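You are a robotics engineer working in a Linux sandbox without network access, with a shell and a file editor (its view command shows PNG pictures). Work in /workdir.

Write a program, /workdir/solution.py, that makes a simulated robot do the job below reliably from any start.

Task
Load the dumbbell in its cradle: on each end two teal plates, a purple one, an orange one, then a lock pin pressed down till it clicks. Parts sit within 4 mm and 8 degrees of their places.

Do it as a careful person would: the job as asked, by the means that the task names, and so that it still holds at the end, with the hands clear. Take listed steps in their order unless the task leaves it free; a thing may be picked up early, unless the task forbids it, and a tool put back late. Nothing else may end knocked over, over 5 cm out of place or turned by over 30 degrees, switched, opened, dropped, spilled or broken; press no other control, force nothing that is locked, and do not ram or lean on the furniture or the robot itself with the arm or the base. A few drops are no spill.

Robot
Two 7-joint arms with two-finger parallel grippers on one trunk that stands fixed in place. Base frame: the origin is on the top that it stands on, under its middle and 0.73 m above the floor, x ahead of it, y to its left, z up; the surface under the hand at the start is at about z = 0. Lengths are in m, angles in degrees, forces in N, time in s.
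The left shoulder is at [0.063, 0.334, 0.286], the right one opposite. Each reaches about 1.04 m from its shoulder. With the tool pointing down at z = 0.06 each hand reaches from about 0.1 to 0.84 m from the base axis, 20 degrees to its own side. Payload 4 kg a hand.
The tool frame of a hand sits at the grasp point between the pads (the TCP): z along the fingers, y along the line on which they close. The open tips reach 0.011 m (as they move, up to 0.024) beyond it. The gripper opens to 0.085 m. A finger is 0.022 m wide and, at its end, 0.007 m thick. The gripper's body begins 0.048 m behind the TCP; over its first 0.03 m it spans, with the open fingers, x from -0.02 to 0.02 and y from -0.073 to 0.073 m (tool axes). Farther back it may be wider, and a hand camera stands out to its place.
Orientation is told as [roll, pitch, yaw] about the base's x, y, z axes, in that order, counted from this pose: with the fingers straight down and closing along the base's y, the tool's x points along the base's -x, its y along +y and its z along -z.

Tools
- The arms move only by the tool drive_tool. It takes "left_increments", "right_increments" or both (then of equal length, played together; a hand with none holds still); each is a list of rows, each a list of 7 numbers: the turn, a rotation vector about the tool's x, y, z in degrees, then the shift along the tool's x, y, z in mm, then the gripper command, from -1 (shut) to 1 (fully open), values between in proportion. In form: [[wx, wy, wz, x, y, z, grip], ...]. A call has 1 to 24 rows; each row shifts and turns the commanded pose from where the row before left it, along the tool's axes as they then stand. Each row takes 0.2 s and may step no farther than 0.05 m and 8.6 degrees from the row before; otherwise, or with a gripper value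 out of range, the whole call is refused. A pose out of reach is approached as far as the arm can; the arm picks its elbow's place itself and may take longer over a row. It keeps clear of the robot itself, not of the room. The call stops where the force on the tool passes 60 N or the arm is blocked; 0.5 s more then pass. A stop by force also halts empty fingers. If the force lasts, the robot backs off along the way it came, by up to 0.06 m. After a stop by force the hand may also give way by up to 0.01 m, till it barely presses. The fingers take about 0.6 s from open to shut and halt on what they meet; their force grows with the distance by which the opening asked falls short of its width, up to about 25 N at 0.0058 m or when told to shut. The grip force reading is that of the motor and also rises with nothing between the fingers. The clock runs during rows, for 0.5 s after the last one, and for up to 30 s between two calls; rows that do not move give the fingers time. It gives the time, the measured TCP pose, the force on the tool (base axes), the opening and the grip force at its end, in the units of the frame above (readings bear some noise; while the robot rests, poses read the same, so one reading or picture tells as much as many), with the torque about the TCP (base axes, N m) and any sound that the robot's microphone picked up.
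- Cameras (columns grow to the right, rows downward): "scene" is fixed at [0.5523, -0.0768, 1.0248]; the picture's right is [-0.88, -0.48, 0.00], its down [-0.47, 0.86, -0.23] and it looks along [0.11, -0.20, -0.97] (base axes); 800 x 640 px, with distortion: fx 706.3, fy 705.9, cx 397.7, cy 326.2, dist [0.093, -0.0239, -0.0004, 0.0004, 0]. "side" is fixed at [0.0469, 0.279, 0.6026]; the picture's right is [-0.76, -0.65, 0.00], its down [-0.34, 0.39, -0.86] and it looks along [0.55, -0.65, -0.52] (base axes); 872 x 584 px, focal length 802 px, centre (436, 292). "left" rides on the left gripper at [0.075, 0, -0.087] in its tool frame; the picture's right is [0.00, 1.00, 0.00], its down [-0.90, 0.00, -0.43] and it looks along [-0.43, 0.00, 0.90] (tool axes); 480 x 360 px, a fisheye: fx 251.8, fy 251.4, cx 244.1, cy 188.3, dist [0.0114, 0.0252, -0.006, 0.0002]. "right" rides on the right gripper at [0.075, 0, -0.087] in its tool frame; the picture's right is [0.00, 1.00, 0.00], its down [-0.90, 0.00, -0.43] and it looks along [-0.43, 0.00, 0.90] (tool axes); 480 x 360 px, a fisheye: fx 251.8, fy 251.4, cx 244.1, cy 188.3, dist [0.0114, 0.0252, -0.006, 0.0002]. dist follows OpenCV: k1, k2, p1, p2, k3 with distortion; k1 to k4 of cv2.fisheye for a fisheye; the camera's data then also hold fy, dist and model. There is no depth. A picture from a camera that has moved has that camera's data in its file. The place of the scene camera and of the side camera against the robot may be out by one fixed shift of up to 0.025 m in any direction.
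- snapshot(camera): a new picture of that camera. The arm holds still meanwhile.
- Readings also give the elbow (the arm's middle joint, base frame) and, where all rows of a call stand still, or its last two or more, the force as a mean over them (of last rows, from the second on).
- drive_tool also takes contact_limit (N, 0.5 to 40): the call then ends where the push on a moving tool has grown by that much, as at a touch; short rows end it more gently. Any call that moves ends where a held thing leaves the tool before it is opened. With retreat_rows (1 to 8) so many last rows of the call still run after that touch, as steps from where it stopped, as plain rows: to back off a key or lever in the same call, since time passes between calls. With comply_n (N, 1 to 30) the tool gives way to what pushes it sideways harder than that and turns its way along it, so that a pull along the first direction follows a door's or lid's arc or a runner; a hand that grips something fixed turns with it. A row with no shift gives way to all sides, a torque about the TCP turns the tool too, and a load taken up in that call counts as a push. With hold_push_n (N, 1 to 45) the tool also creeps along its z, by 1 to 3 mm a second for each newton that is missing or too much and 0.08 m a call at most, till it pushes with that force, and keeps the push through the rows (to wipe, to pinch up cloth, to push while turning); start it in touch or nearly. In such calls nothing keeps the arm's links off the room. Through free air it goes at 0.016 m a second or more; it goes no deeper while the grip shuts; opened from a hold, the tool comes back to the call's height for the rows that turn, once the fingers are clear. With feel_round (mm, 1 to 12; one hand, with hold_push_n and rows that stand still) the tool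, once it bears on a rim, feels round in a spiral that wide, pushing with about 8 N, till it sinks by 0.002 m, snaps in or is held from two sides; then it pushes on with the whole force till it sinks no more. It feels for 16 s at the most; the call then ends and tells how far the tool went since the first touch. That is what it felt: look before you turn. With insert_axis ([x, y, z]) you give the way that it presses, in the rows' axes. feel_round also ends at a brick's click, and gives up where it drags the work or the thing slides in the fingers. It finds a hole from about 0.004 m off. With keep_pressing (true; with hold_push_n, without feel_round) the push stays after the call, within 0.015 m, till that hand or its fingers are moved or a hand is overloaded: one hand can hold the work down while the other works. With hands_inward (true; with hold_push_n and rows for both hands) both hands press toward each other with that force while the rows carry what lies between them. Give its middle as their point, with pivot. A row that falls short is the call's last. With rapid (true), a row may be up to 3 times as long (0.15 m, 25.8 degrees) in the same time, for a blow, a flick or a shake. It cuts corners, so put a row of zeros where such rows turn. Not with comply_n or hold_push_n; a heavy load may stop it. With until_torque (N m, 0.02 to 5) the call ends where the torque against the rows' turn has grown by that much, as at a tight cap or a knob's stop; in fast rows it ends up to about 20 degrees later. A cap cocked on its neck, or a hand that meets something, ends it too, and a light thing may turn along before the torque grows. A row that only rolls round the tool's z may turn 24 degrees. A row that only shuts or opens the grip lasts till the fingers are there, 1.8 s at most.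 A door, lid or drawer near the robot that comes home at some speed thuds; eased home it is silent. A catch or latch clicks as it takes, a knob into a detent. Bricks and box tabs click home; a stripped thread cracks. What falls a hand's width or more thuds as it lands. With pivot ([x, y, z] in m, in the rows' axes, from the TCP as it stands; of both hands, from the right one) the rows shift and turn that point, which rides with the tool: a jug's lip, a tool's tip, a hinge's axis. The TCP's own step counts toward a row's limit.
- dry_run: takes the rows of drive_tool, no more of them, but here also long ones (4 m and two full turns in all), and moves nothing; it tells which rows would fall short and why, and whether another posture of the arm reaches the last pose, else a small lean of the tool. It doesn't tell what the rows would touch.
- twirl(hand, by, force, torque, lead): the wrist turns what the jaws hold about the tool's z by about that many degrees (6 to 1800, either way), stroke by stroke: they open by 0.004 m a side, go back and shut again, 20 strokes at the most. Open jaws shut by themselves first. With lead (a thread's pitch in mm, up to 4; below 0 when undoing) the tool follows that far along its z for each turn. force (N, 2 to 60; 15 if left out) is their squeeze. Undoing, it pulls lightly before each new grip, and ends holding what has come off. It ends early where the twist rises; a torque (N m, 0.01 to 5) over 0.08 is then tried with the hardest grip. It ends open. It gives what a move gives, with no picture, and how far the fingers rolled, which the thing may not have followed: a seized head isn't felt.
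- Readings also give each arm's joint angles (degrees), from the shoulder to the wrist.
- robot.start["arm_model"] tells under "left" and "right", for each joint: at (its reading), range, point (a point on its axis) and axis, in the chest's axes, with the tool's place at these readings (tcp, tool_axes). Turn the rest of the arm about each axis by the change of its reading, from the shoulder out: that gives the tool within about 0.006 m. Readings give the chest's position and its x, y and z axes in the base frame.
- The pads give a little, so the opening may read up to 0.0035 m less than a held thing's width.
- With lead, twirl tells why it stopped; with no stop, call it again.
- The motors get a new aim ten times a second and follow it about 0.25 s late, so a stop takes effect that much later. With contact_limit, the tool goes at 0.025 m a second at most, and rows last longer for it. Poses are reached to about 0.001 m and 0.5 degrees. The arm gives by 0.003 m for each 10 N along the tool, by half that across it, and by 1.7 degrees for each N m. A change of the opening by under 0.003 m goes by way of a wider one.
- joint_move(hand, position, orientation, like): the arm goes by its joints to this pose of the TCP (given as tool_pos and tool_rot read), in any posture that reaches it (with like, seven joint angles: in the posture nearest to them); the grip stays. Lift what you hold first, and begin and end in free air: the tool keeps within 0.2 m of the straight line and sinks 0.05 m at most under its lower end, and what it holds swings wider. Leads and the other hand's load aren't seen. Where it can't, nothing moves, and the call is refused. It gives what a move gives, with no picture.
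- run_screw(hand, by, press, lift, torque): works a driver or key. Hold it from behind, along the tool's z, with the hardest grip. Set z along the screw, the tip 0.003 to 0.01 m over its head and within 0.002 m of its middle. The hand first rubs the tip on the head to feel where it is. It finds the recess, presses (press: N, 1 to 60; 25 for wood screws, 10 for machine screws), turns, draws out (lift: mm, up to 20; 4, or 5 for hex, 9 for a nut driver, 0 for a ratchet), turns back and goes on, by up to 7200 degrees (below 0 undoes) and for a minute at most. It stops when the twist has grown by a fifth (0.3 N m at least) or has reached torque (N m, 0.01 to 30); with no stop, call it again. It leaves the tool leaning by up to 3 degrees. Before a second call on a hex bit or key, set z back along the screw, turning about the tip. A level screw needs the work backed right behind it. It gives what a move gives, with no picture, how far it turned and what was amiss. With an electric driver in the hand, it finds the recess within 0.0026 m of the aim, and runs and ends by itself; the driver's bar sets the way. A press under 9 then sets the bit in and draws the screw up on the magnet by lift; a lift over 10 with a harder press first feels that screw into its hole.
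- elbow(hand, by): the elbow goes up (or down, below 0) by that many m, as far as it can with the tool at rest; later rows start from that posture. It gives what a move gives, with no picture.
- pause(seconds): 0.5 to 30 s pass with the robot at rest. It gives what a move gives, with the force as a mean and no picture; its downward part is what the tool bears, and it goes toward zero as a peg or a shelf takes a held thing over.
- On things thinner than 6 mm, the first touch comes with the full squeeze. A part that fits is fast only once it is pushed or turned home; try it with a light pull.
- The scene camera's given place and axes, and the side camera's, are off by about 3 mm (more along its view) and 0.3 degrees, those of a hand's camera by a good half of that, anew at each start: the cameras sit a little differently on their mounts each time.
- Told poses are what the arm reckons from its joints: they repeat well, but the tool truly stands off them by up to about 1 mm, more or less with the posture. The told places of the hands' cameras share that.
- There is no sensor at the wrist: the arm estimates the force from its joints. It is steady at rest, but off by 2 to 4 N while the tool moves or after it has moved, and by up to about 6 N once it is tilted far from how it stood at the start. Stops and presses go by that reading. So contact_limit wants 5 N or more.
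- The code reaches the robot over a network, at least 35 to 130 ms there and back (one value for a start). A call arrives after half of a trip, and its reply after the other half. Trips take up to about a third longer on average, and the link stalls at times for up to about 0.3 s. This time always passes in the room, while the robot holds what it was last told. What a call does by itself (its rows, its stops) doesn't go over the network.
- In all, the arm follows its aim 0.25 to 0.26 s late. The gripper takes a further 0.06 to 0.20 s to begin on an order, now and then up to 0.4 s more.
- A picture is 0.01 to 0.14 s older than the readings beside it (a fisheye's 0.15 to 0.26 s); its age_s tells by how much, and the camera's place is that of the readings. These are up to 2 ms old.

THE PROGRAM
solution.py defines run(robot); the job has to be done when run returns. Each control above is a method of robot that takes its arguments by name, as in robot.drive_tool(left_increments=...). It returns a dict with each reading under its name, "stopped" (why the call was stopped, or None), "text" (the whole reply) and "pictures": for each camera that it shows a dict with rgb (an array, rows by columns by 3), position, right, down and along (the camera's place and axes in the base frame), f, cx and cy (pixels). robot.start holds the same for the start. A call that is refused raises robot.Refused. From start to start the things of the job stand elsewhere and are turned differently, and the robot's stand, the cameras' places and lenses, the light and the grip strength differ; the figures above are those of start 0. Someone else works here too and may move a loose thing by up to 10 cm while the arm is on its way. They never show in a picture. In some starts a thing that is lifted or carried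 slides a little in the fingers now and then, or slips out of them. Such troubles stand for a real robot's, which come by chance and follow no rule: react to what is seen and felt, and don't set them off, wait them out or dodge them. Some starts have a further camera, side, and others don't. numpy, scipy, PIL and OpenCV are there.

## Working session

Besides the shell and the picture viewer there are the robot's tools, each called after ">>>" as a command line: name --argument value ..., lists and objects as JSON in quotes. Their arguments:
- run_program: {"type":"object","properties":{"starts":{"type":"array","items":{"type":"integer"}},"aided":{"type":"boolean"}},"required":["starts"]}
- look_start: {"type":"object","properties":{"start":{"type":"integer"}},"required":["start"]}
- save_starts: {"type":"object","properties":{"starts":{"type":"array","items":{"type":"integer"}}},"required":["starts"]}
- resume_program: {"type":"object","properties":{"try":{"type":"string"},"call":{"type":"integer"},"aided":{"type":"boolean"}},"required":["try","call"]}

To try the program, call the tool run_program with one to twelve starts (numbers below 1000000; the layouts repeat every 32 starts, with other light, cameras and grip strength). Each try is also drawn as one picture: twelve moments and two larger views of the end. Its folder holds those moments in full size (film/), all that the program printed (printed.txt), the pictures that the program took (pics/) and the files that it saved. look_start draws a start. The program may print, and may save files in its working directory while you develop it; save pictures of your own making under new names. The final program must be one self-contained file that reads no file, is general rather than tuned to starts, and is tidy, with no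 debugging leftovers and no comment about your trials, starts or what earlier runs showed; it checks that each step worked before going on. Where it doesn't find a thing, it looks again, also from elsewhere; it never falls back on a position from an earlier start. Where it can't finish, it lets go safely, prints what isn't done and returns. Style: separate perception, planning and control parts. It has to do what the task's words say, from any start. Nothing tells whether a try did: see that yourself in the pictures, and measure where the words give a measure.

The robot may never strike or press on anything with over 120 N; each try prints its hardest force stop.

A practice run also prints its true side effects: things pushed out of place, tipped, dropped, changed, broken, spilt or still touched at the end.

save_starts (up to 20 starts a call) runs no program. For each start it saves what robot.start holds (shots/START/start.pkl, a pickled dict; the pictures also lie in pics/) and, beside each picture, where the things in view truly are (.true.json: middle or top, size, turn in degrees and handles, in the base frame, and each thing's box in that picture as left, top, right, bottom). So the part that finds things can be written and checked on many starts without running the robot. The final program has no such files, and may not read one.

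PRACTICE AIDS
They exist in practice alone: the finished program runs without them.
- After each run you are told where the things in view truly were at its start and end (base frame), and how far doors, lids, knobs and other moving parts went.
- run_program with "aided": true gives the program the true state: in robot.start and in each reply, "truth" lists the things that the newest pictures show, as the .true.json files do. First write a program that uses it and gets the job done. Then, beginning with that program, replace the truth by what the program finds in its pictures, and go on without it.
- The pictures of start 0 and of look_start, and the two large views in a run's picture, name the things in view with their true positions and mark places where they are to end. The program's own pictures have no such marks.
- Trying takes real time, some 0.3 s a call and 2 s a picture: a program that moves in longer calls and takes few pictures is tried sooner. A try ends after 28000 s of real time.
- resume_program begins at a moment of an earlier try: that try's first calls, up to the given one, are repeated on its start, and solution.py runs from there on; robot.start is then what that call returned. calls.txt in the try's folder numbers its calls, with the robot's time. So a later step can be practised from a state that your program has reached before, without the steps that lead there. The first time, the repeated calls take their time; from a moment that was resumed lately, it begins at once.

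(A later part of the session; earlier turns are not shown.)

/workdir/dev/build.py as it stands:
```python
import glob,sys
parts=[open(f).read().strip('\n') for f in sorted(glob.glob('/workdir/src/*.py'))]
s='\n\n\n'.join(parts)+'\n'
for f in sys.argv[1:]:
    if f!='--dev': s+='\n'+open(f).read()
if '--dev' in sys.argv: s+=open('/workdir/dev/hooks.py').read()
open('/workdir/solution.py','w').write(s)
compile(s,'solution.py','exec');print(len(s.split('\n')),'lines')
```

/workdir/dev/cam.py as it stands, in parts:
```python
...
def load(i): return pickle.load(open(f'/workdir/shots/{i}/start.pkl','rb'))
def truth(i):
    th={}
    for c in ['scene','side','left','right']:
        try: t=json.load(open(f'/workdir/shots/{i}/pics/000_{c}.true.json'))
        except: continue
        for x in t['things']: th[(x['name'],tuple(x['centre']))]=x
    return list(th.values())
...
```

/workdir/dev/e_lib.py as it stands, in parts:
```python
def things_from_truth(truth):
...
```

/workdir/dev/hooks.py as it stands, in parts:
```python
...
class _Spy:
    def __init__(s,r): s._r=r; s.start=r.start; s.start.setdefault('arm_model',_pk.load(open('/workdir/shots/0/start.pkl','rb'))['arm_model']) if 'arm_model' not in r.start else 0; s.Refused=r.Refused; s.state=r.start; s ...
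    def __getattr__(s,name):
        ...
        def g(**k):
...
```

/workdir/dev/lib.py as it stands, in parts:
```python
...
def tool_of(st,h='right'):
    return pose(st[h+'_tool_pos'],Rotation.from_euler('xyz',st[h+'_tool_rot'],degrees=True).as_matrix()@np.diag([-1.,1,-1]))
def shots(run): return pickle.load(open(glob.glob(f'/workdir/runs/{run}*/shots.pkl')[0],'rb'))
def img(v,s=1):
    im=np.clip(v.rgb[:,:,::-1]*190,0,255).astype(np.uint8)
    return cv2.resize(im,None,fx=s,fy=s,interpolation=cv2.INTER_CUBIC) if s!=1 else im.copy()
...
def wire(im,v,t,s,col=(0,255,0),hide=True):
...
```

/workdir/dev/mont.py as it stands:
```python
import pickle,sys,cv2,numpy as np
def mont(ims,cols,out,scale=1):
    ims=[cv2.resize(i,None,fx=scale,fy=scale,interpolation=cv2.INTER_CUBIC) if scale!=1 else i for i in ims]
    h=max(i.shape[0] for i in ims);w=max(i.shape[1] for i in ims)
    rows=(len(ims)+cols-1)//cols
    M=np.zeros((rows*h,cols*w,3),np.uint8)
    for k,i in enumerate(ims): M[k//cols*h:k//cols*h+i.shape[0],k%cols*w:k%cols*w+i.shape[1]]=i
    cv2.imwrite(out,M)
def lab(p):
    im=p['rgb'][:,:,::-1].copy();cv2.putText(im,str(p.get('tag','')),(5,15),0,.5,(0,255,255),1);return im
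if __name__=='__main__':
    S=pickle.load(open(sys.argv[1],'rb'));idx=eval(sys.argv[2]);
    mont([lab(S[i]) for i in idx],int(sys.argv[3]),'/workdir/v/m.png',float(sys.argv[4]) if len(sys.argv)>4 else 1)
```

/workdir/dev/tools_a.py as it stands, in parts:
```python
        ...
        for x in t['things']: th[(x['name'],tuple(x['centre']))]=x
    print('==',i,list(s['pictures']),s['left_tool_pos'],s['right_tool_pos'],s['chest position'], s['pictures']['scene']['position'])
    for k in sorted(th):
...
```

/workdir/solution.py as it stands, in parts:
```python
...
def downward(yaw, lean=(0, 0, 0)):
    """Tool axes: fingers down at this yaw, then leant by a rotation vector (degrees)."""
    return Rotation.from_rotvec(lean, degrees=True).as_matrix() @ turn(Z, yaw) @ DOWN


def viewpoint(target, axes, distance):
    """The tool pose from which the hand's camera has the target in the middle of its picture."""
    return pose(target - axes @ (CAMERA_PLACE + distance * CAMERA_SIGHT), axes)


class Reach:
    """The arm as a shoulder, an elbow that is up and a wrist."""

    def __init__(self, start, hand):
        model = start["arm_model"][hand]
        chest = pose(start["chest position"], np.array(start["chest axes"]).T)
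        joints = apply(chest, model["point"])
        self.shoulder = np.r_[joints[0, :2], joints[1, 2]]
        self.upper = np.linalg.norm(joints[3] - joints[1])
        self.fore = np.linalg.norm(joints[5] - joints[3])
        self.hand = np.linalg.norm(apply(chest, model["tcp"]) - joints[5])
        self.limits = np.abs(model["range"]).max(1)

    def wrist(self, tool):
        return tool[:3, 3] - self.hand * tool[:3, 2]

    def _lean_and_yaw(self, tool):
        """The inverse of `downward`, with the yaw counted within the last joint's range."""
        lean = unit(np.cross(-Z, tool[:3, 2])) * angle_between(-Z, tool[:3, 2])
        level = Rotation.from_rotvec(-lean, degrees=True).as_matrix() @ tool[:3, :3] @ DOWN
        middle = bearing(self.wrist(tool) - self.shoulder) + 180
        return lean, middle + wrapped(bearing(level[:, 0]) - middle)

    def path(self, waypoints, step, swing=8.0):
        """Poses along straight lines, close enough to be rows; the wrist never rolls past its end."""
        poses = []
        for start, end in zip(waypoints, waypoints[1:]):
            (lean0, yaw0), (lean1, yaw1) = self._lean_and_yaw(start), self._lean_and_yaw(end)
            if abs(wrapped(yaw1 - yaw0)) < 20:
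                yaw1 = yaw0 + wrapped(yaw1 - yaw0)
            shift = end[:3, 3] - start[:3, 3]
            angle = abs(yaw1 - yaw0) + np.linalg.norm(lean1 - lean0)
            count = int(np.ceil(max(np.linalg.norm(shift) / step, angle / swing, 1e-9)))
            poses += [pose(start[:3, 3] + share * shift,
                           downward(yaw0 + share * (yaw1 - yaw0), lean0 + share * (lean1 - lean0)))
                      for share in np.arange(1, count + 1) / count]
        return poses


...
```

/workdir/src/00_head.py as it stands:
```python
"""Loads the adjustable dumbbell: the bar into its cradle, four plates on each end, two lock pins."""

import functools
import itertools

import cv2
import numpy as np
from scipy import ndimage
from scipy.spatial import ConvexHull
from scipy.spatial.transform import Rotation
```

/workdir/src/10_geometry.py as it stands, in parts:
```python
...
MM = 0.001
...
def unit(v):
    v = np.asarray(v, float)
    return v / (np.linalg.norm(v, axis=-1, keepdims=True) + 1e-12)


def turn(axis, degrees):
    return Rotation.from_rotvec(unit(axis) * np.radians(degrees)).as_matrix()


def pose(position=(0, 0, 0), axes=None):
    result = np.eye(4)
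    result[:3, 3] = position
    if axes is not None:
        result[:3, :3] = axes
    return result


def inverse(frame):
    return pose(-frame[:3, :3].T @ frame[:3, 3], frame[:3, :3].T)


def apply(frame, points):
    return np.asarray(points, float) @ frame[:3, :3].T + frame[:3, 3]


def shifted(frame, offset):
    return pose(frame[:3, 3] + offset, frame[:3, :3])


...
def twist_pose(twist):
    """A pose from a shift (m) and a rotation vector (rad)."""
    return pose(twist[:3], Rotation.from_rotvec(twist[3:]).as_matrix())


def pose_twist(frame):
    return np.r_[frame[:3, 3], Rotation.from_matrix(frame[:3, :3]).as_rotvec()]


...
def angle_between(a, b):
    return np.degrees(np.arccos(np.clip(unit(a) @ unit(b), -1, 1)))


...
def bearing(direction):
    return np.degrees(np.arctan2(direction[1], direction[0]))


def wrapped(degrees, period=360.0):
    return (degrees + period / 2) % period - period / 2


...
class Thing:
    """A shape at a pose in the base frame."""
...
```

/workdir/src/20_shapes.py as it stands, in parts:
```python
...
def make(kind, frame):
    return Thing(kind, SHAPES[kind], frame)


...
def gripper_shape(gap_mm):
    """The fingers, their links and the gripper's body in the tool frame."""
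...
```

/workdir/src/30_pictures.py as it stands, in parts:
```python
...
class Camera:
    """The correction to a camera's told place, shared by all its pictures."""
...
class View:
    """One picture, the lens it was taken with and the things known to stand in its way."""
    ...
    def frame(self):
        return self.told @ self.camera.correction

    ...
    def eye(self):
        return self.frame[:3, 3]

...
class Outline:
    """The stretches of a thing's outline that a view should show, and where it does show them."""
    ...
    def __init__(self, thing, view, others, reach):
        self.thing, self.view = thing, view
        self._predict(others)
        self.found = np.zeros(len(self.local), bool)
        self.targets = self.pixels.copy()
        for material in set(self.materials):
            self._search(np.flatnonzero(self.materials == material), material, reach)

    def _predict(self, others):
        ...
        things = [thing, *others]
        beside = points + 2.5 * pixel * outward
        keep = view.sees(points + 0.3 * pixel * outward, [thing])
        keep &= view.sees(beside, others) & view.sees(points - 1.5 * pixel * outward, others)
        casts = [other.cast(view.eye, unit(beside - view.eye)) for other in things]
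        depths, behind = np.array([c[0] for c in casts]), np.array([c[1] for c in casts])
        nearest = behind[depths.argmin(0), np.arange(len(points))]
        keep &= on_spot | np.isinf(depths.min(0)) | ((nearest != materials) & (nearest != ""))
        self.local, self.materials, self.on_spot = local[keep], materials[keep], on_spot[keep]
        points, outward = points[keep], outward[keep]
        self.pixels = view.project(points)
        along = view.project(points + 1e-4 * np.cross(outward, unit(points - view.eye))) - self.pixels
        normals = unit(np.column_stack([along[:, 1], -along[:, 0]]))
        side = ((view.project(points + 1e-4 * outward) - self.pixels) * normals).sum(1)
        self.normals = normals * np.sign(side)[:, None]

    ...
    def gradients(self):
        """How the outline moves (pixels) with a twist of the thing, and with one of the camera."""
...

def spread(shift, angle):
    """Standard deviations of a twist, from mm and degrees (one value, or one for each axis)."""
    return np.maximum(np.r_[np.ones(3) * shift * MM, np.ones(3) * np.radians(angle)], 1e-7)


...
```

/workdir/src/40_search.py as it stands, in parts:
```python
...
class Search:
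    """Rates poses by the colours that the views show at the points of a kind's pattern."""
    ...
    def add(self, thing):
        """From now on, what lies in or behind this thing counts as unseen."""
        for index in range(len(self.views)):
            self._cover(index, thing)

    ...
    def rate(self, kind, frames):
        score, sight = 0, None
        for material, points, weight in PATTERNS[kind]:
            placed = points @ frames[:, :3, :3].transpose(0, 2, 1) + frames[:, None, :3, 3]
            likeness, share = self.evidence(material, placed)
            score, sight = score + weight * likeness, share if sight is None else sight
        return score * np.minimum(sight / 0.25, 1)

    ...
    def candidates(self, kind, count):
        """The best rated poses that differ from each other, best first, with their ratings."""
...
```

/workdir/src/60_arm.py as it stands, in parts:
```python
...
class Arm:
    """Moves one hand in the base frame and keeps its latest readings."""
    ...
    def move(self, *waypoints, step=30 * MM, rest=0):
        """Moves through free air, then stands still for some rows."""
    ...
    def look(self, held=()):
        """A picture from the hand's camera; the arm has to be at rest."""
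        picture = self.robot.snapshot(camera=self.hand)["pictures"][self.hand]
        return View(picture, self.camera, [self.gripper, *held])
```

View /workdir/v/m.png

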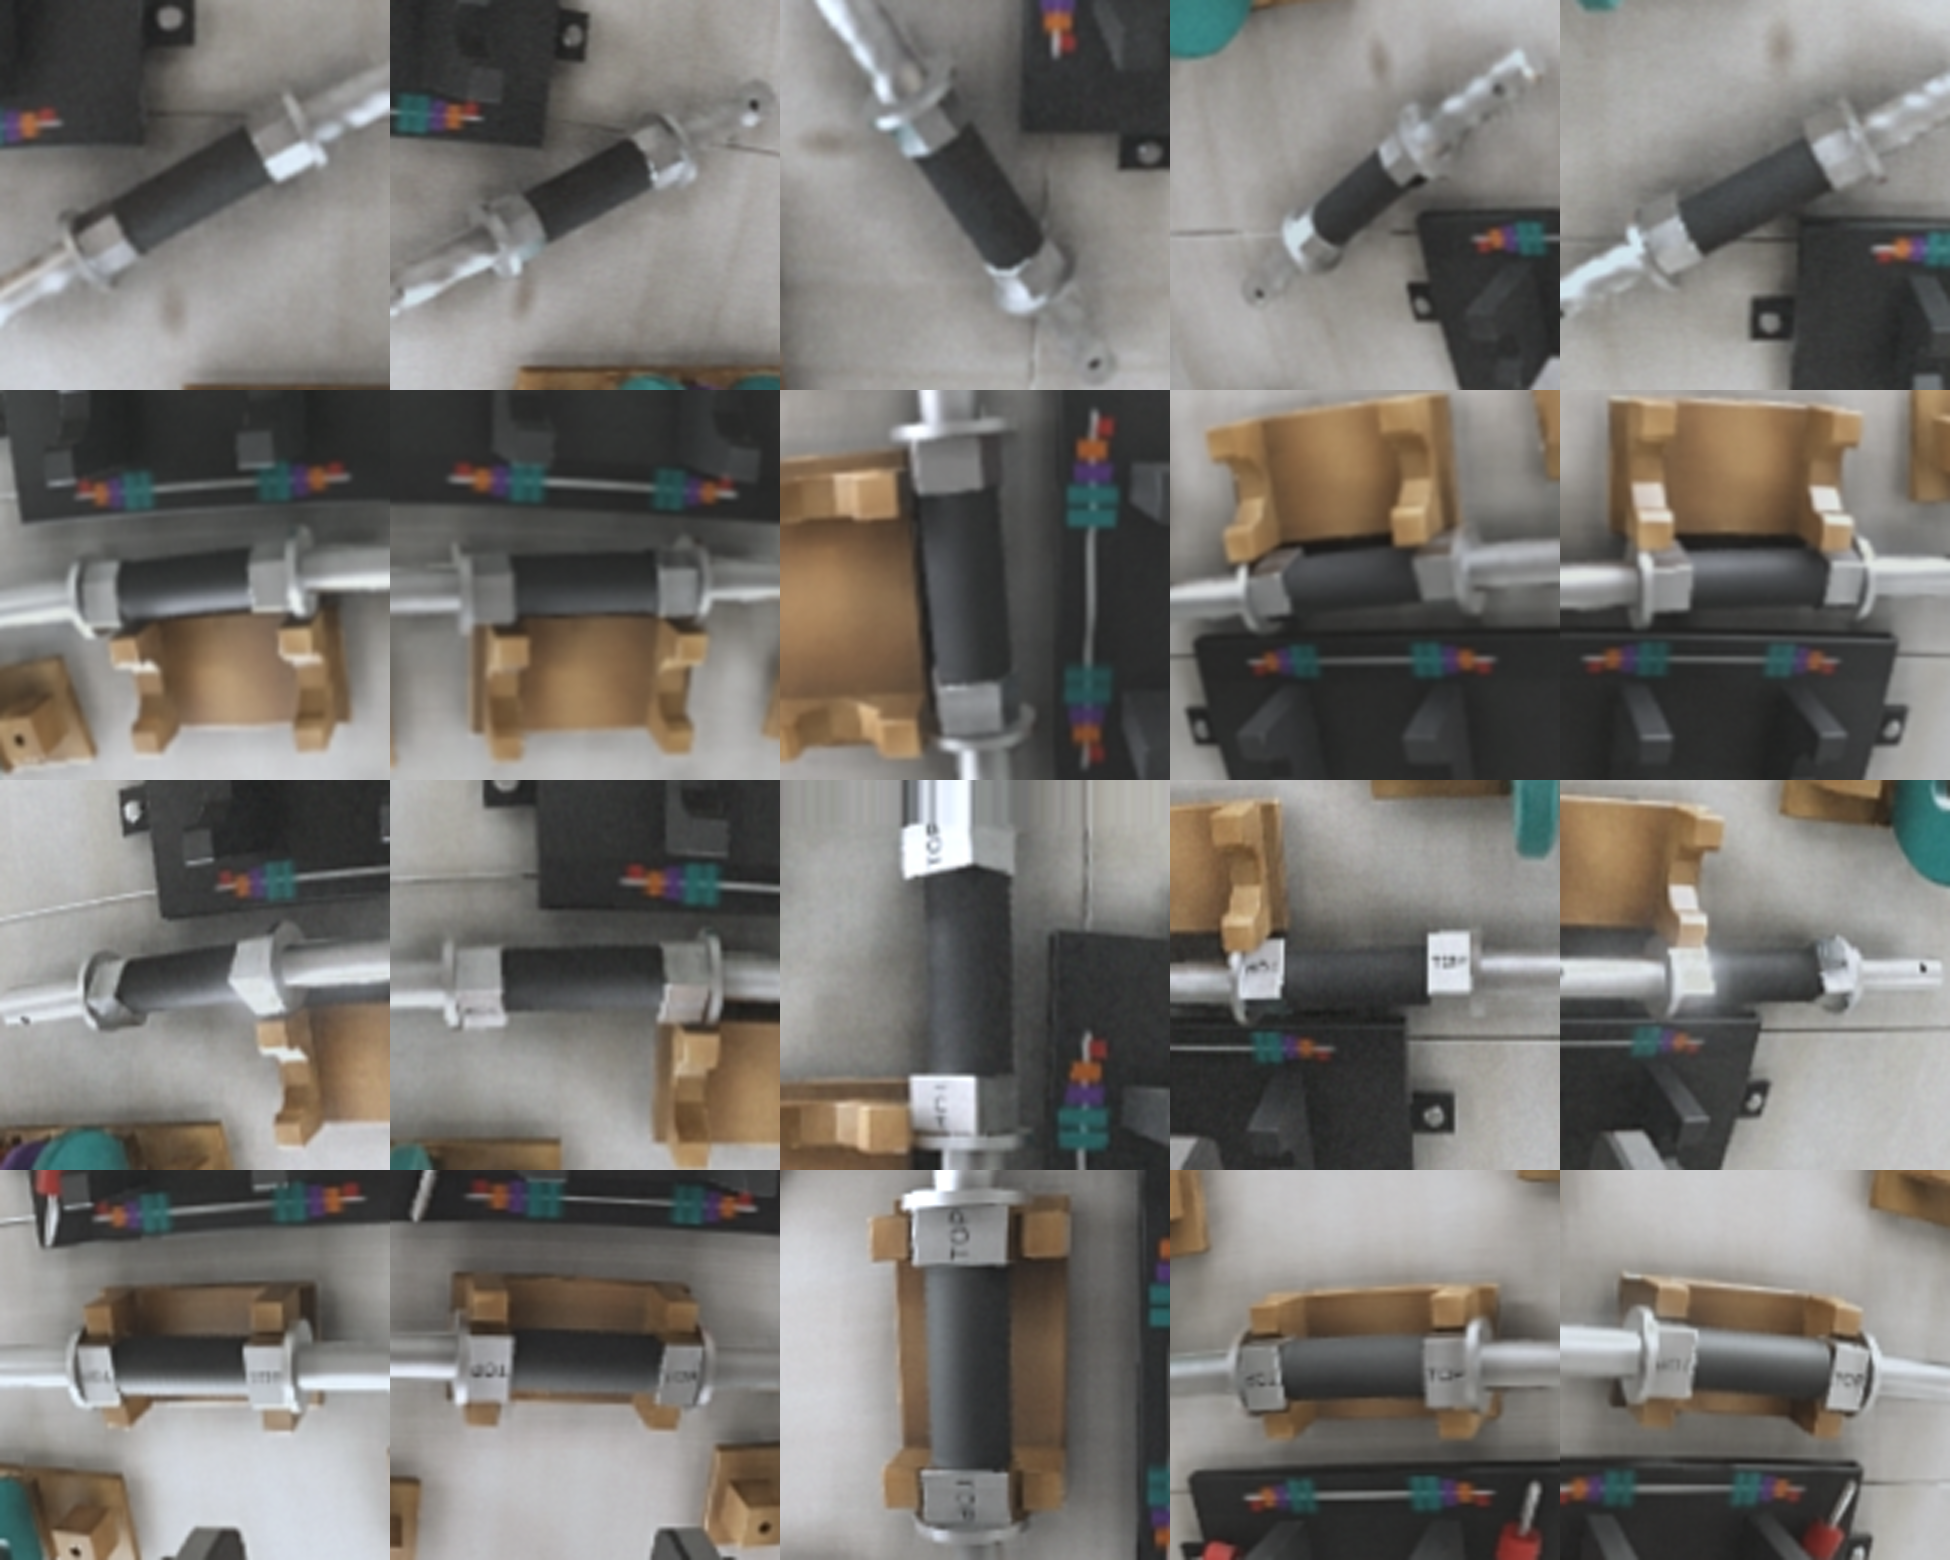

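```bash
cd /workdir; python3 - <<'E'
import re
p='src/30_pictures.py';s=open(p).read()
i=s.index('def spread(shift, angle):')
s=s[:i]+'''def leeway(shift, angle, axes=np.eye(3)):
    """How far a pose may be off along and about the axes (mm, degrees), as a stiffness matrix."""
    deviations = np.maximum(np.r_[np.ones(3) * shift * MM, np.ones(3) * np.radians(angle)], 1e-7)
    both = np.kron(np.eye(2), axes)
    return both @ np.diag(deviations ** -2) @ both.T


def fit(things, views, leeways, others=(), reaches=(8, 5, 3, 2), camera_leeway=None):
    """Moves the things (and, if asked, the views' camera) till their outlines match the views."""
    camera = views[0].camera
    anchors, camera_anchor = [thing.frame.copy() for thing in things], camera.correction.copy()
    own_axes = [np.kron(np.eye(2), anchor[:3, :3]) for anchor in anchors]
    stiffness = linalg.block_diag(*(axes.T @ allowed @ axes for axes, allowed in zip(own_axes, leeways)),
                                  leeway(0, 0) if camera_leeway is None else camera_leeway)
    for reach in reaches:
        outlines = [(index, Outline(thing, view, (*things, *others), reach))
                    for index, thing in enumerate(things) for view in views]
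        outlines = [(index, outline) for index, outline in outlines if outline.found.any()]
        for scale in (reach, reach / 2.5, max(reach / 5, 0.5)):
            drift = np.concatenate([*(pose_twist(inverse(a) @ t.frame) for a, t in zip(anchors, things)),
                                    pose_twist(inverse(camera_anchor) @ camera.correction)])
            normal, right = stiffness.copy(), -stiffness @ drift
            for index, outline in outlines:
                errors = outline.errors()
                weights = outline.found * outline.trust / (1 + (errors / scale) ** 2) ** 2
                jacobian = np.hstack(outline.gradients())
                slots = np.r_[6 * index:6 * index + 6, len(right) - 6:len(right)]
                normal[np.ix_(slots, slots)] += jacobian.T @ (jacobian * weights[:, None])
                right[slots] += jacobian.T @ (weights * errors)
            step = np.linalg.solve(normal, right).reshape(-1, 6)
            for thing, twist in zip(things, step):
                thing.frame = thing.frame @ twist_pose(twist)
            if camera_leeway is not None:
                camera.correction = camera.correction @ twist_pose(step[-1])


def agreement(thing, views, others=()):
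    """The share of the thing's outline that the views show in its place, and that outline's length."""
    outlines = [Outline(thing, view, others, 3) for view in views]
    length = sum(outline.trust.sum() for outline in outlines)
    shown = sum(outline.trust[outline.found & (np.abs(outline.errors()) < 1.3)].sum() for outline in outlines)
    return shown / max(length, 1), length
'''
s=s.replace('''        self.found = np.zeros(len(self.local), bool)
''','''        self.trust = np.where(self.materials == "steel", 0.4, 1.0)
        self.found = np.zeros(len(self.local), bool)
''')
s=s.replace("self.local, self.materials, self.on_spot = local[keep], materials[keep], on_spot[keep]","self.local, self.materials = local[keep], materials[keep]")
open(p,'w').write(s)
p='src/00_head.py';s=open(p).read();s=s.replace('from scipy import ndimage','from scipy import linalg, ndimage');open(p,'w').write(s)
E
cat >> dev/lib.py <<'E'
def run_shots(name): return pickle.load(open(f'/workdir/runs/{name}/shots.pkl','rb'))
def hand_views(S,cam=None):
    cam=cam or Camera()
    return [View(p,cam,[Thing('gripper',gripper_shape(round(p['state']['right_finger_gap']*1e3)),tool_of(p['state']))]) for p in S if p['cam']=='right']
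KINDS={'large weight plate':'teal','medium weight plate':'purple','small weight plate':'orange','dumbbell bar':'bar','lock pin':'pin','bar rest':'rest','plate rack':'rack'}
def centre_of(t):
    return t.position+{'pin':.0125*t.axis,'rest':.0185*Z,'rack':.019*Z}.get(t.kind,0)
def err_to(t,T):
    c=[x for x in T if KINDS.get(x['name'])==t.kind]
    if not c: return np.full(3,np.nan),None
    x=min(c,key=lambda x:np.linalg.norm(centre_of(t)-x['centre']));return (centre_of(t)-x['centre'])*1e3,x
E
cat > dev/t_search.py <<'E'
exec(open('/workdir/dev/lib.py').read())
import time
KIT={"teal":4,"cradle":1,"purple":2,"orange":2,"bar":1,"rack":2,"rest":1,"pin":2}
for s in eval(sys.argv[1]):
    S=run_shots(f'008_start{s}');V=hand_views(S);T=truth(s)
    c=Search([View(S[0],Camera())],(.33,-.7),(.8,.0)).candidates('cradle',3)[0][0][:3,3]
    t0=time.time();se=Search(V,c[:2]+[-.42,-.12],c[:2]+[.36,.42]);known=[]
    print('start',s)
    for kind,n in KIT.items():
        out=[]
        for f,r in se.candidates(kind,n+3):
            t=make(kind,f)
            lw=leeway([5,5,0],[0,0,5]) if kind in('cradle','rack','rest') else leeway(5,8)
            if kind=='bar': lw=leeway(5,[0,3,3],f[:3,:3])
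            fit([t],V,[lw],known);a,L=agreement(t,V,known)
            out.append((a,L,r,se.rate(kind,t.frame[None])[0],t))
        out.sort(key=lambda o:-o[0])
        txt=[];got=[]
        for a,L,r,r2,t in out:
            if any(np.linalg.norm(t.position-g.position)<.015 for g in got): continue
            e=np.linalg.norm(err_to(t,T)[0])
            ok=len(got)<n
            txt.append('%sa%.2f r%.2f/%.2f L%d e%.0f'%('*' if ok else '',a,r,r2,L,e))
            if ok: got.append(t)
        known+=got
        for t in got: se.add(t)
        print(' ',kind,' | '.join(txt[:n+1]))
    print('  t %.1f'%(time.time()-t0))
E
python3 dev/t_search.py "[0,2,3,9]"
```

```text
start 0
  teal *a0.64 r0.70/0.68 L250 e1 | *a0.54 r0.74/0.66 L157 e1 | *a0.53 r0.78/0.78 L327 e2 | *a0.41 r0.64/0.65 L256 e7 | a0.28 r0.69/0.67 L156 e32
  cradle *a0.59 r0.90/0.86 L851 enan | a0.28 r0.48/0.43 L794 enan
  purple *a0.61 r0.67/0.72 L175 e6 | *a0.43 r0.57/0.51 L141 e6 | a0.42 r0.62/0.57 L105 e52
  orange *a0.64 r0.70/0.64 L85 e6 | *a0.62 r0.75/0.66 L63 e4 | a0.47 r0.70/0.59 L66 e18
  bar *a0.24 r0.65/0.65 L379 e118 | a0.19 r0.67/0.65 L376 e115
  rack *a0.66 r0.86/0.80 L466 e1 | *a0.64 r0.83/0.79 L459 e373 | a0.48 r0.66/0.59 L384 e398
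  rest *a0.46 r0.87/0.70 L100 e236 | a0.44 r0.91/0.81 L174 e169
  pin *a0.51 r0.84/0.84 L100 e12 | *a0.45 r0.81/0.77 L106 e18 | a0.36 r0.39/0.32 L45 e264
  t 7.1
start 2
  teal *a0.77 r0.79/0.78 L325 e1 | *a0.72 r0.76/0.74 L344 e3 | *a0.46 r0.68/0.63 L271 e7 | *a0.44 r0.75/0.68 L170 e6 | a0.32 r0.69/0.67 L170 e23
  cradle *a0.68 r0.86/0.86 L822 enan | a0.13 r0.45/0.44 L728 enan
  purple *a0.69 r0.77/0.58 L188 e2 | *a0.53 r0.66/0.57 L155 e4 | a0.34 r0.65/0.57 L113 e47
  orange *a0.50 r0.64/0.55 L103 e6 | *a0.46 r0.70/0.69 L74 e12 | a0.43 r0.56/0.49 L112 e19
  bar *a0.62 r0.89/0.84 L537 e2 | a0.28 r0.68/0.63 L296 e76
  rack *a0.44 r0.53/0.46 L537 e334 | *a0.43 r0.66/0.63 L409 e371 | a0.43 r0.52/0.69 L423 e353
  rest *a0.71 r0.84/0.79 L593 e1 | a0.62 r0.85/0.77 L398 e145
  pin *a0.79 r0.86/0.84 L120 e1 | *a0.79 r0.84/0.81 L83 e3
  t 6.7
start 3
  teal *a0.69 r0.78/0.77 L285 e4 | *a0.65 r0.72/0.80 L326 e5 | *a0.55 r0.72/0.69 L237 e8 | *a0.46 r0.68/0.62 L167 e13 | a0.45 r0.69/0.63 L161 e2
  cradle *a0.43 r0.77/0.76 L856 enan | a0.11 r0.47/0.45 L867 enan
  purple *a0.62 r0.81/0.80 L160 e5 | *a0.39 r0.59/0.57 L148 e3 | a0.15 r0.68/0.51 L132 e22
  orange *a0.53 r0.68/0.61 L96 e3 | *a0.46 r0.58/0.51 L56 e15 | a0.40 r0.55/0.48 L91 e32
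  bar *a0.25 r0.65/0.59 L401 e109 | a0.22 r0.68/0.66 L430 e112
  rack *a0.50 r0.85/0.84 L387 enan | *a0.49 r0.84/0.81 L438 enan | a0.34 r0.63/0.63 L670 enan
  rest *a0.62 r0.88/0.84 L602 enan | a0.44 r0.88/0.78 L182 enan
  pin *a0.75 r0.85/0.82 L85 e5 | *a0.65 r0.82/0.82 L106 e4 | a0.39 r0.37/0.24 L26 e337
  t 6.8
start 9
  teal *a0.63 r0.71/0.66 L212 e6 | *a0.61 r0.75/0.75 L284 e5 | *a0.44 r0.70/0.65 L356 e4 | *a0.42 r0.74/0.64 L165 e7
  cradle *a0.48 r0.87/0.83 L837 enan | a0.19 r0.48/0.45 L778 enan
  purple *a0.58 r0.77/0.72 L157 e7 | *a0.43 r0.69/0.56 L114 e47 | a0.42 r0.59/0.52 L165 e3
  orange *a0.67 r0.63/0.56 L43 e86 | *a0.52 r0.77/0.62 L50 e7 | a0.41 r0.76/0.53 L59 e14
  bar *a0.21 r0.70/0.66 L345 e90 | a0.19 r0.69/0.68 L383 e91
  rack *a0.43 r0.70/0.65 L484 e2 | *a0.34 r0.68/0.59 L519 e365 | a0.26 r0.44/0.33 L598 e343
  rest *a0.40 r0.86/0.77 L233 e171 | a0.36 r0.67/0.60 L192 e169
  pin *a0.69 r0.91/0.68 L45 e20 | *a0.48 r0.68/0.62 L58 e14 | a0.48 r0.70/0.64 L31 e48
  t 6.9
```

```bash
cd /workdir; cat > dev/v2.py <<'E'
exec(open('/workdir/dev/lib.py').read())
exec(open('/workdir/dev/e_lib.py').read())
s=int(sys.argv[1])
S=run_shots(f'008_start{s}');V=hand_views(S);T=[t for v in things_from_truth(truth(s)).values() for t in v]
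ims=[]
for v in V:
    im=img(v,1.35)
    for t in T: wire(im,v,t,1.35)
    ims.append(im)
mont(ims,3,'/workdir/v/m.png')
E
python3 dev/v2.py 9
```

```text
(no output)
```

View /workdir/v/m.png

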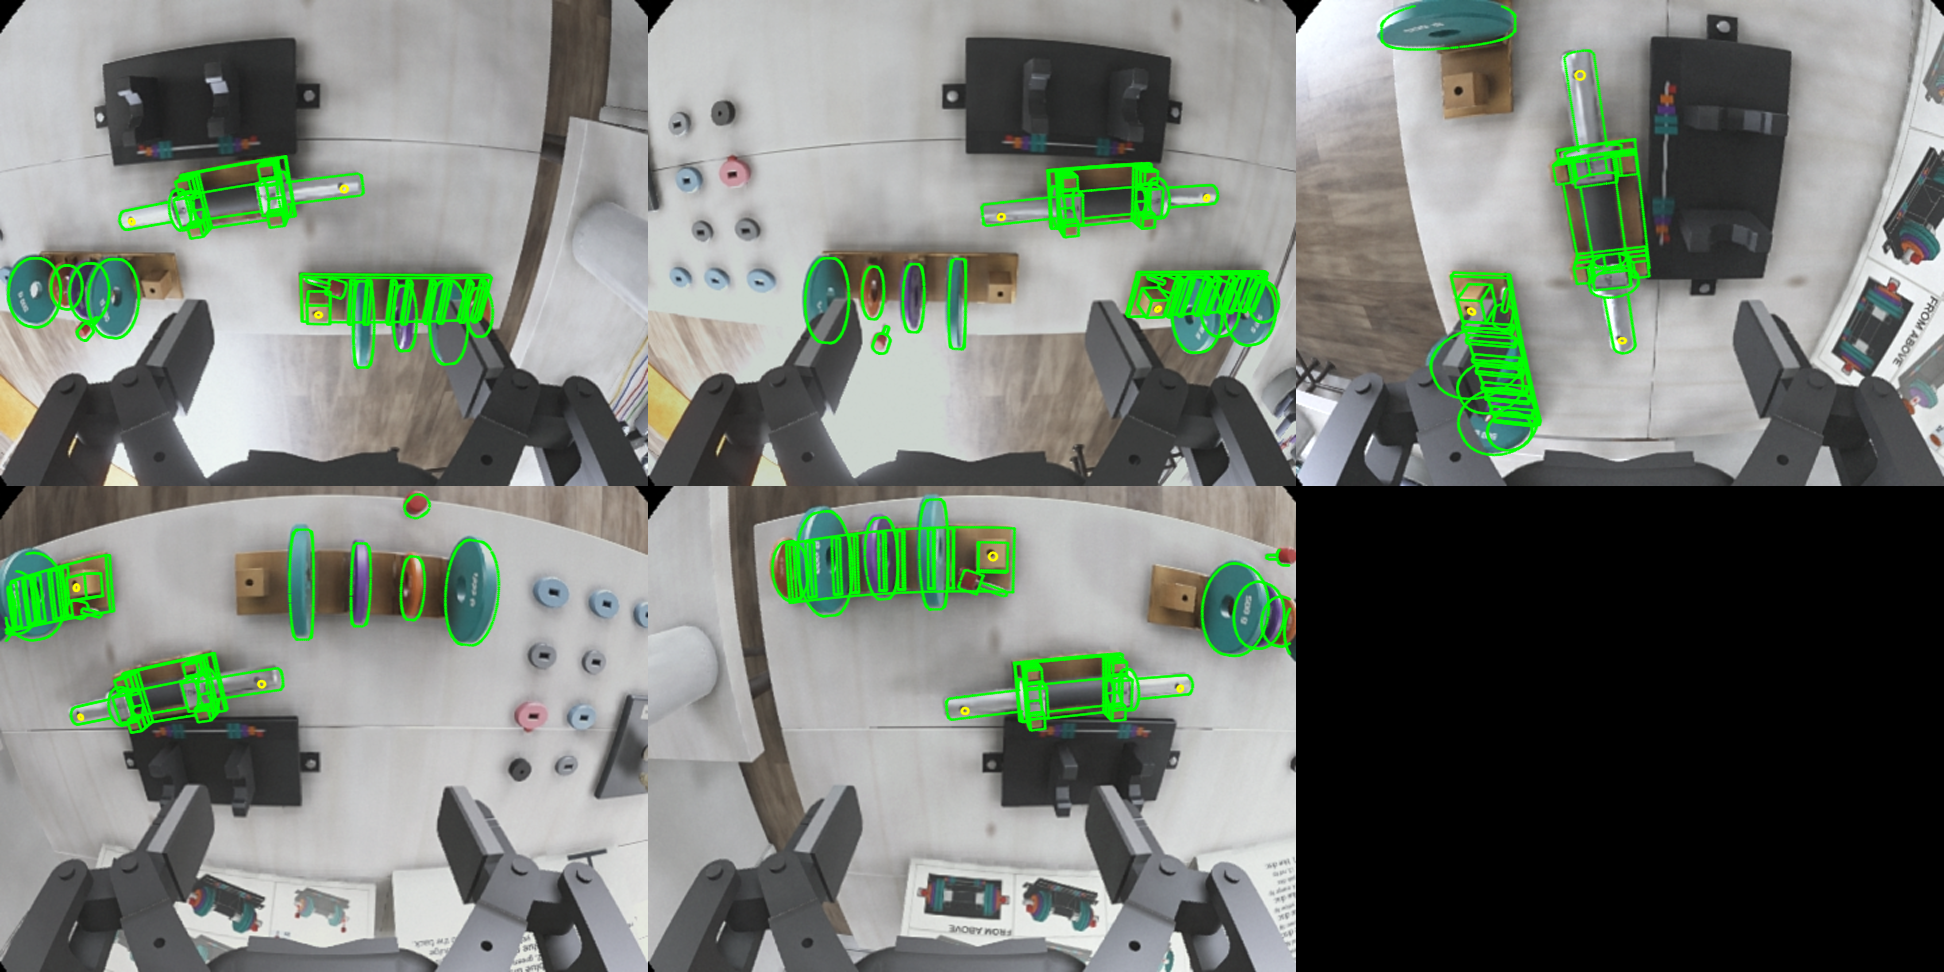

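```bash
cd /workdir; cat > dev/v3.py <<'E'
exec(open('/workdir/dev/lib.py').read())
ims=[]
for s,c in ((31,'scene'),(31,'side'),(23,'scene'),(1,'side')):
    p=load(s)['pictures'][c];print(s,c,p['position']);ims.append(cv2.resize(p['rgb'][:,:,::-1],(720,520)))
mont(ims,2,'/workdir/v/m.png')
E
python3 dev/v3.py
```

```text
31 scene [ 0.7437 -0.1034  0.9599]
31 side [1.2489 0.6354 1.2076]
23 scene [ 0.6882 -0.0408  0.9755]
1 side [1.4408 0.1072 1.4505]
```

View /workdir/v/m.png

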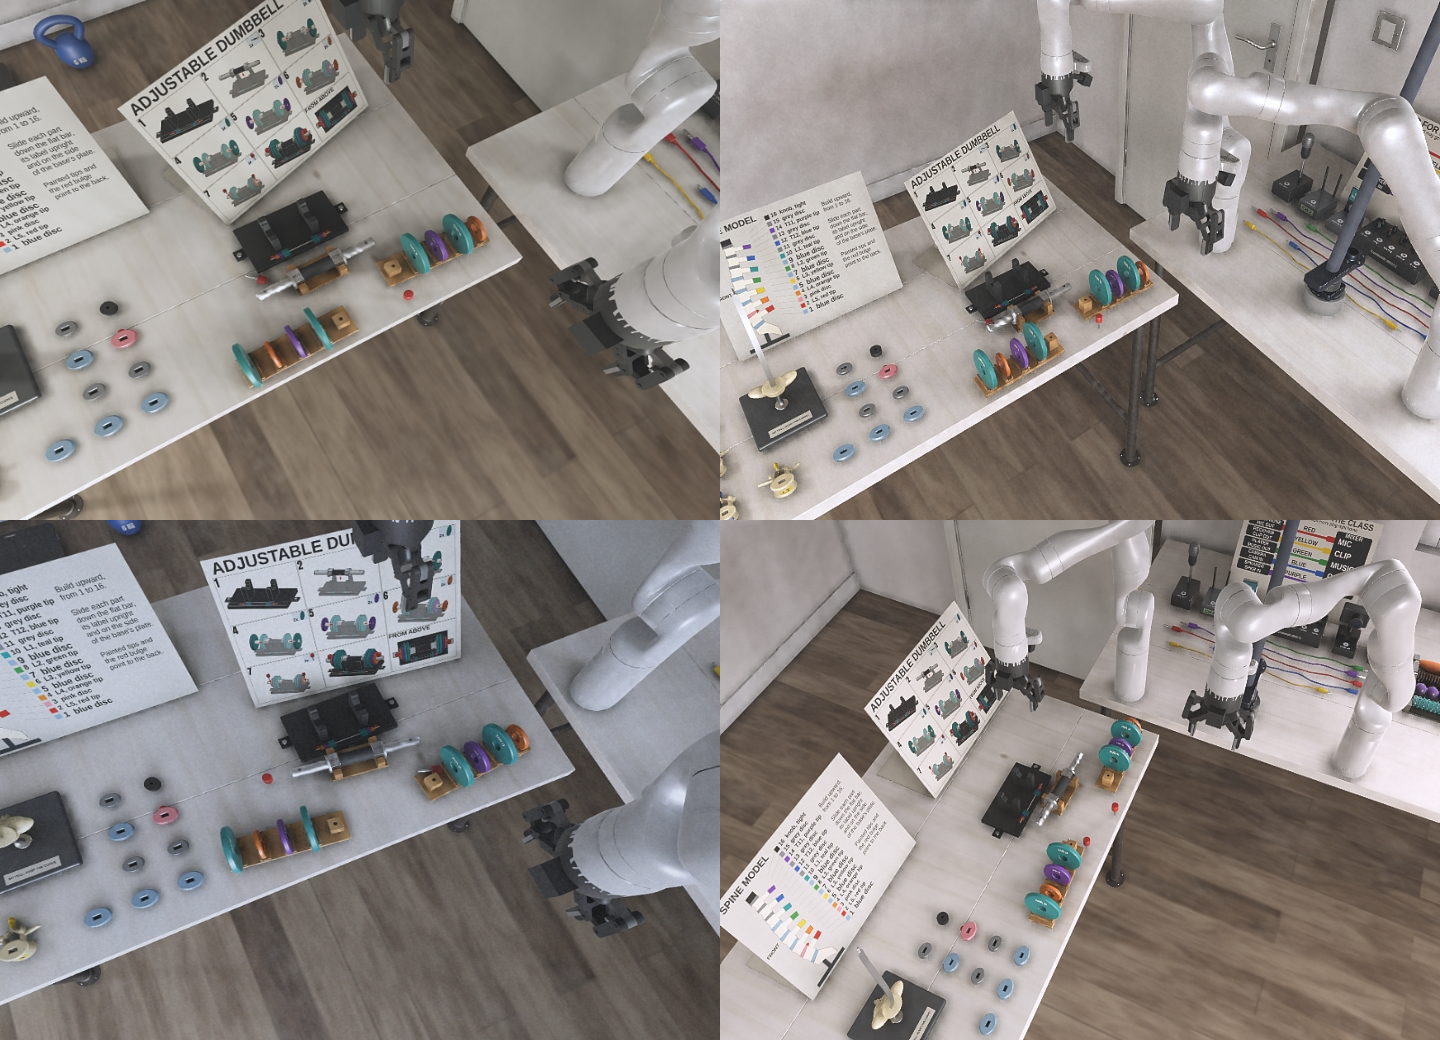

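```bash
cd /workdir; cat > src/50_reach.py <<'E'
# ======================================================================================
# Planning, part 1: what the arm can reach
# ======================================================================================

DOWN = np.diag([-1.0, 1.0, -1.0])
FULL_OPENING = 0.085
CAMERA_PLACE = np.array([0.075, 0.0, -0.087])
CAMERA_SIGHT = unit([-0.43, 0.0, 0.90])


def downward(yaw, lean=(0, 0, 0)):
    """Tool axes: fingers down at this yaw, then leant by a rotation vector (degrees)."""
    return Rotation.from_rotvec(lean, degrees=True).as_matrix() @ turn(Z, yaw) @ DOWN


def lean_of(tool):
    return angle_between(-Z, tool[:3, 2])


def viewpoint(target, axes, distance):
    """The tool pose from which the hand's camera has the target in the middle of its picture."""
    return pose(target - axes @ (CAMERA_PLACE + distance * CAMERA_SIGHT), axes)


class Reach:
    """The arm as a shoulder, an elbow that is up and a wrist."""

    def __init__(self, start, hand):
        model = start["arm_model"][hand]
        chest = pose(start["chest position"], np.array(start["chest axes"]).T)
        joints = apply(chest, model["point"])
        self.shoulder = np.r_[joints[0, :2], joints[1, 2]]
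        self.upper = np.linalg.norm(joints[3] - joints[1])
        self.fore = np.linalg.norm(joints[5] - joints[3])
        self.hand = np.linalg.norm(apply(chest, model["tcp"]) - joints[5])
        self.limits = np.abs(model["range"]).max(1)
        self.longest = self.upper + self.fore - 9 * MM

    def span(self, tool):
        """From the shoulder to the wrist."""
        return tool[:3, 3] - self.hand * tool[:3, 2] - self.shoulder

    def elbow(self, tool):
        span = self.span(tool)
        length = np.linalg.norm(span)
        cosine = (self.upper ** 2 + length ** 2 - self.fore ** 2) / (2 * self.upper * length)
        raised = turn(np.cross(span, Z), np.degrees(np.arccos(np.clip(cosine, -1, 1))))
        return self.shoulder + self.upper * raised @ unit(span)

    def allows(self, tool):
        """Whether the pose is in reach with some travel left in the elbow and in the wrist."""
        span = self.span(tool)
        if np.linalg.norm(span) > self.longest:
            return False
        upper = self.elbow(tool) - self.shoulder
        fore = span - upper
        return (angle_between(upper, fore) < self.limits[3] - 8
                and angle_between(fore, tool[:3, 2]) < self.limits[5] - 4
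                and angle_between(np.cross(tool[:3, 2], fore), tool[:3, 1]) < self.limits[6] - 15)

    def within(self, tool):
        """The pose, drawn towards the shoulder at its height if it is too far out."""
        span = self.span(tool)
        excess = np.hypot(*span[:2]) - np.sqrt(max((self.longest - MM) ** 2 - span[2] ** 2, 0))
        return shifted(tool, -max(excess, 0) * unit(span * [1, 1, 0]))

    def _lean_and_yaw(self, tool):
        """The inverse of `downward`, with the yaw counted within the last joint's range."""
        lean = unit(np.cross(-Z, tool[:3, 2])) * lean_of(tool)
        level = Rotation.from_rotvec(-lean, degrees=True).as_matrix() @ tool[:3, :3] @ DOWN
        middle = bearing(self.span(tool)) + 180
        return lean, middle + wrapped(bearing(level[:, 0]) - middle)

    def path(self, waypoints, step, swing=8.0):
        """Poses along straight lines, close enough to be rows; the wrist never rolls past its end."""
        poses = []
        for start, end in zip(waypoints, waypoints[1:]):
            (lean0, yaw0), (lean1, yaw1) = self._lean_and_yaw(start), self._lean_and_yaw(end)
            if abs(wrapped(yaw1 - yaw0)) < 20:
                yaw1 = yaw0 + wrapped(yaw1 - yaw0)
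            shift = end[:3, 3] - start[:3, 3]
            angle = abs(yaw1 - yaw0) + np.linalg.norm(lean1 - lean0)
            count = int(np.ceil(max(np.linalg.norm(shift) / step, angle / swing, 1e-9)))
            poses += [pose(start[:3, 3] + share * shift,
                           downward(yaw0 + share * (yaw1 - yaw0), lean0 + share * (lean1 - lean0)))
                      for share in np.arange(1, count + 1) / count]
        return poses
E
python3 - <<'E'
p='/workdir/dev/hooks.py'
open(p,'w').write('''
# ---- dev hooks ----
import pickle as _pk, time as _tm, builtins as _bi, traceback as _tb
_SHOTS=[]; _LOG=[]; _NOTES=[]
def _log(*a):
    _LOG.append(' '.join(str(x) for x in a))
    try:
        with open('log.txt','a') as f: f.write(_LOG[-1]+'\\n')
    except Exception: pass
def print(*a,**k): _log('>>',*a); _bi.print(*a,**k)
class _Spy:
    def __init__(s,r):
        s._r=r; s.start=r.start; s.Refused=r.Refused; s.state=r.start; s.n=0
        if 'arm_model' not in r.start: s.start['arm_model']=_pk.load(open('/workdir/shots/0/start.pkl','rb'))['arm_model']
    def __getattr__(s,name):
        f=getattr(s._r,name)
        def g(**k):
            r=f(**k); s.n+=1
            if name=='snapshot':
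                p=dict(r['pictures'][k['camera']]);p['cam']=k['camera'];p['tag']='%d:%d'%(len(_SHOTS),s.n)
                p['state']={a:b for a,b in s.state.items() if a not in('pictures','arm_model')};p['truth']=r.get('truth')
                _SHOTS.append(p); _log('  [%d] shot %d %s'%(s.n,len(_SHOTS)-1,k['camera']))
            elif name!='dry_run':
                s.state=r; h='left' if 'left_increments' in k or k.get('hand')=='left' else 'right'
                o={a:b for a,b in k.items() if 'incr' not in a}
                known=('time_s','left','right','chest')
                extra=[l for l in r['text'].split('\\n') if not l.startswith(known)]
                more={a:b for a,b in r.items() if not a.startswith(known+('stopped','text','pictures','truth'))}
                _log('  [%d] %s'%(s.n,name[:5]),len(k.get(h+'_increments',[])),o or '','t',r['time_s'],np.round(np.array(r[h+'_tool_pos'])*1e3,1).tolist(),r[h+'_tool_rot'],'F',r[h+'_wrist_force'],'gap',round(r[h+'_finger_gap']*1e3,1),r[h+'_finger_force'],'q',[round(q) for q in r[h+'_joint angles']],*extra,more or '')
            return r
        return g
import os as _os
if _os.path.exists('/workdir/dev/trace.py'): exec(open('/workdir/dev/trace.py').read())
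_run=run
def run(robot):
    t=_tm.time()
    try: _run(_Spy(robot))
    except Exception:
        _log(_tb.format_exc()); _bi.print(_tb.format_exc()[-500:])
    finally:
        _pk.dump(_SHOTS,open('shots.pkl','wb')); _pk.dump(_NOTES,open('notes.pkl','wb')); print('real %.0f s, cpu %.0f s'%(_tm.time()-t,_tm.process_time()))
''')
E
cat > dev/e4.py <<'E'
def vantage(reach,target,yaw,slant,distance):
    for lean in range(0,60,5):
        axes=downward(yaw); axes=turn(axes[:,1],25.5-slant)@axes
        axes=turn(np.cross(target-reach.shoulder,Z),lean)@axes
        tool=viewpoint(target,axes,distance)
        if reach.allows(tool): return tool
def run(robot):
    L=Arm(robot,'left');L.move(pose([.35,.35,.38],L.aim[:3,:3]),step=.048)
    a=Arm(robot,'right');a.reply=L.reply
    a.move(shifted(a.aim,Z*max(0,.33-a.aim[2,3])))
    a.reply=robot.elbow(hand='right',by=0.2)
    a.move(pose([.27,-.36,.33],downward(90)),step=.048)
    v=View(robot.snapshot(camera='scene')['pictures']['scene'],Camera())
    c=Search([v],(.33,-.7),(.8,.0)).candidates('cradle',3)[0][0][:3,3]
    for x,y,yaw,slant,d in ((-.15,.12,90,22,.33),(.15,.12,90,22,.33),(0,.10,180,12,.30),(.19,.18,270,15,.31),(0,.16,270,20,.33),(-.19,.18,270,15,.31)):
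        a.move(vantage(a.reach,c+[x,y,0],yaw,slant,d),step=.048,rest=3);a.look()
        robot.snapshot(camera='scene') if 0 else 0
E
cat > dev/t_v.py <<'E'
exec(open('/workdir/dev/lib.py').read());exec(open('/workdir/dev/e4.py').read())
R=Reach(load(0),'right');print(R.upper,R.fore,R.hand,R.shoulder,R.limits)
for c in ([.52,-.4,0],[.64,-.52,0]):
    for x,y,yaw,slant,d in ((-.15,.12,90,22,.33),(.15,.12,90,22,.33),(0,.10,180,12,.30),(.19,.18,270,15,.31),(0,.16,270,20,.33),(-.19,.18,270,15,.31)):
        t=vantage(R,np.array(c)+[x,y,0],yaw,slant,d);print(t[:3,3].round(3),round(lean_of(t)),(t[:3,:3]@CAMERA_SIGHT).round(2),apply(t,CAMERA_PLACE).round(3))
E
python3 dev/t_v.py
```

```text
0.4208416091595507 0.31436636270440893 0.30950059773771044 [ 0.0598 -0.3301  0.2858] [175. 126. 175. 145. 175. 117. 175.]
[ 0.37  -0.334  0.214] 4 [ 0.    0.38 -0.93] [ 0.37  -0.404  0.306]
[ 0.67  -0.334  0.214] 4 [ 0.    0.38 -0.93] [ 0.67  -0.404  0.306]
[ 0.53  -0.3    0.191] 14 [-0.21  0.   -0.98] [ 0.583 -0.3    0.293]
[ 0.71  -0.197  0.2  ] 11 [-0.   -0.26 -0.97] [ 0.71  -0.14   0.299]
[ 0.52  -0.193  0.216] 6 [-0.   -0.34 -0.94] [ 0.52  -0.127  0.31 ]
[ 0.33  -0.197  0.2  ] 11 [-0.   -0.26 -0.97] [ 0.33  -0.14   0.299]
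[ 0.49  -0.454  0.214] 4 [ 0.    0.38 -0.93] [ 0.49  -0.524  0.306]
[ 0.753 -0.451  0.212] 11 [ 0.16  0.36 -0.92] [ 0.737 -0.519  0.303]
[ 0.65  -0.42   0.191] 14 [-0.21  0.   -0.98] [ 0.703 -0.42   0.293]
[ 0.795 -0.317  0.197] 14 [ 0.17 -0.26 -0.95] [ 0.778 -0.259  0.295]
[ 0.64  -0.313  0.216] 6 [-0.   -0.34 -0.94] [ 0.64  -0.247  0.31 ]
[ 0.45  -0.317  0.2  ] 11 [-0.   -0.26 -0.97] [ 0.45  -0.26   0.299]
```

```bash
cd /workdir; python3 dev/build.py dev/e4.py --dev
```

```text
1028 lines
```

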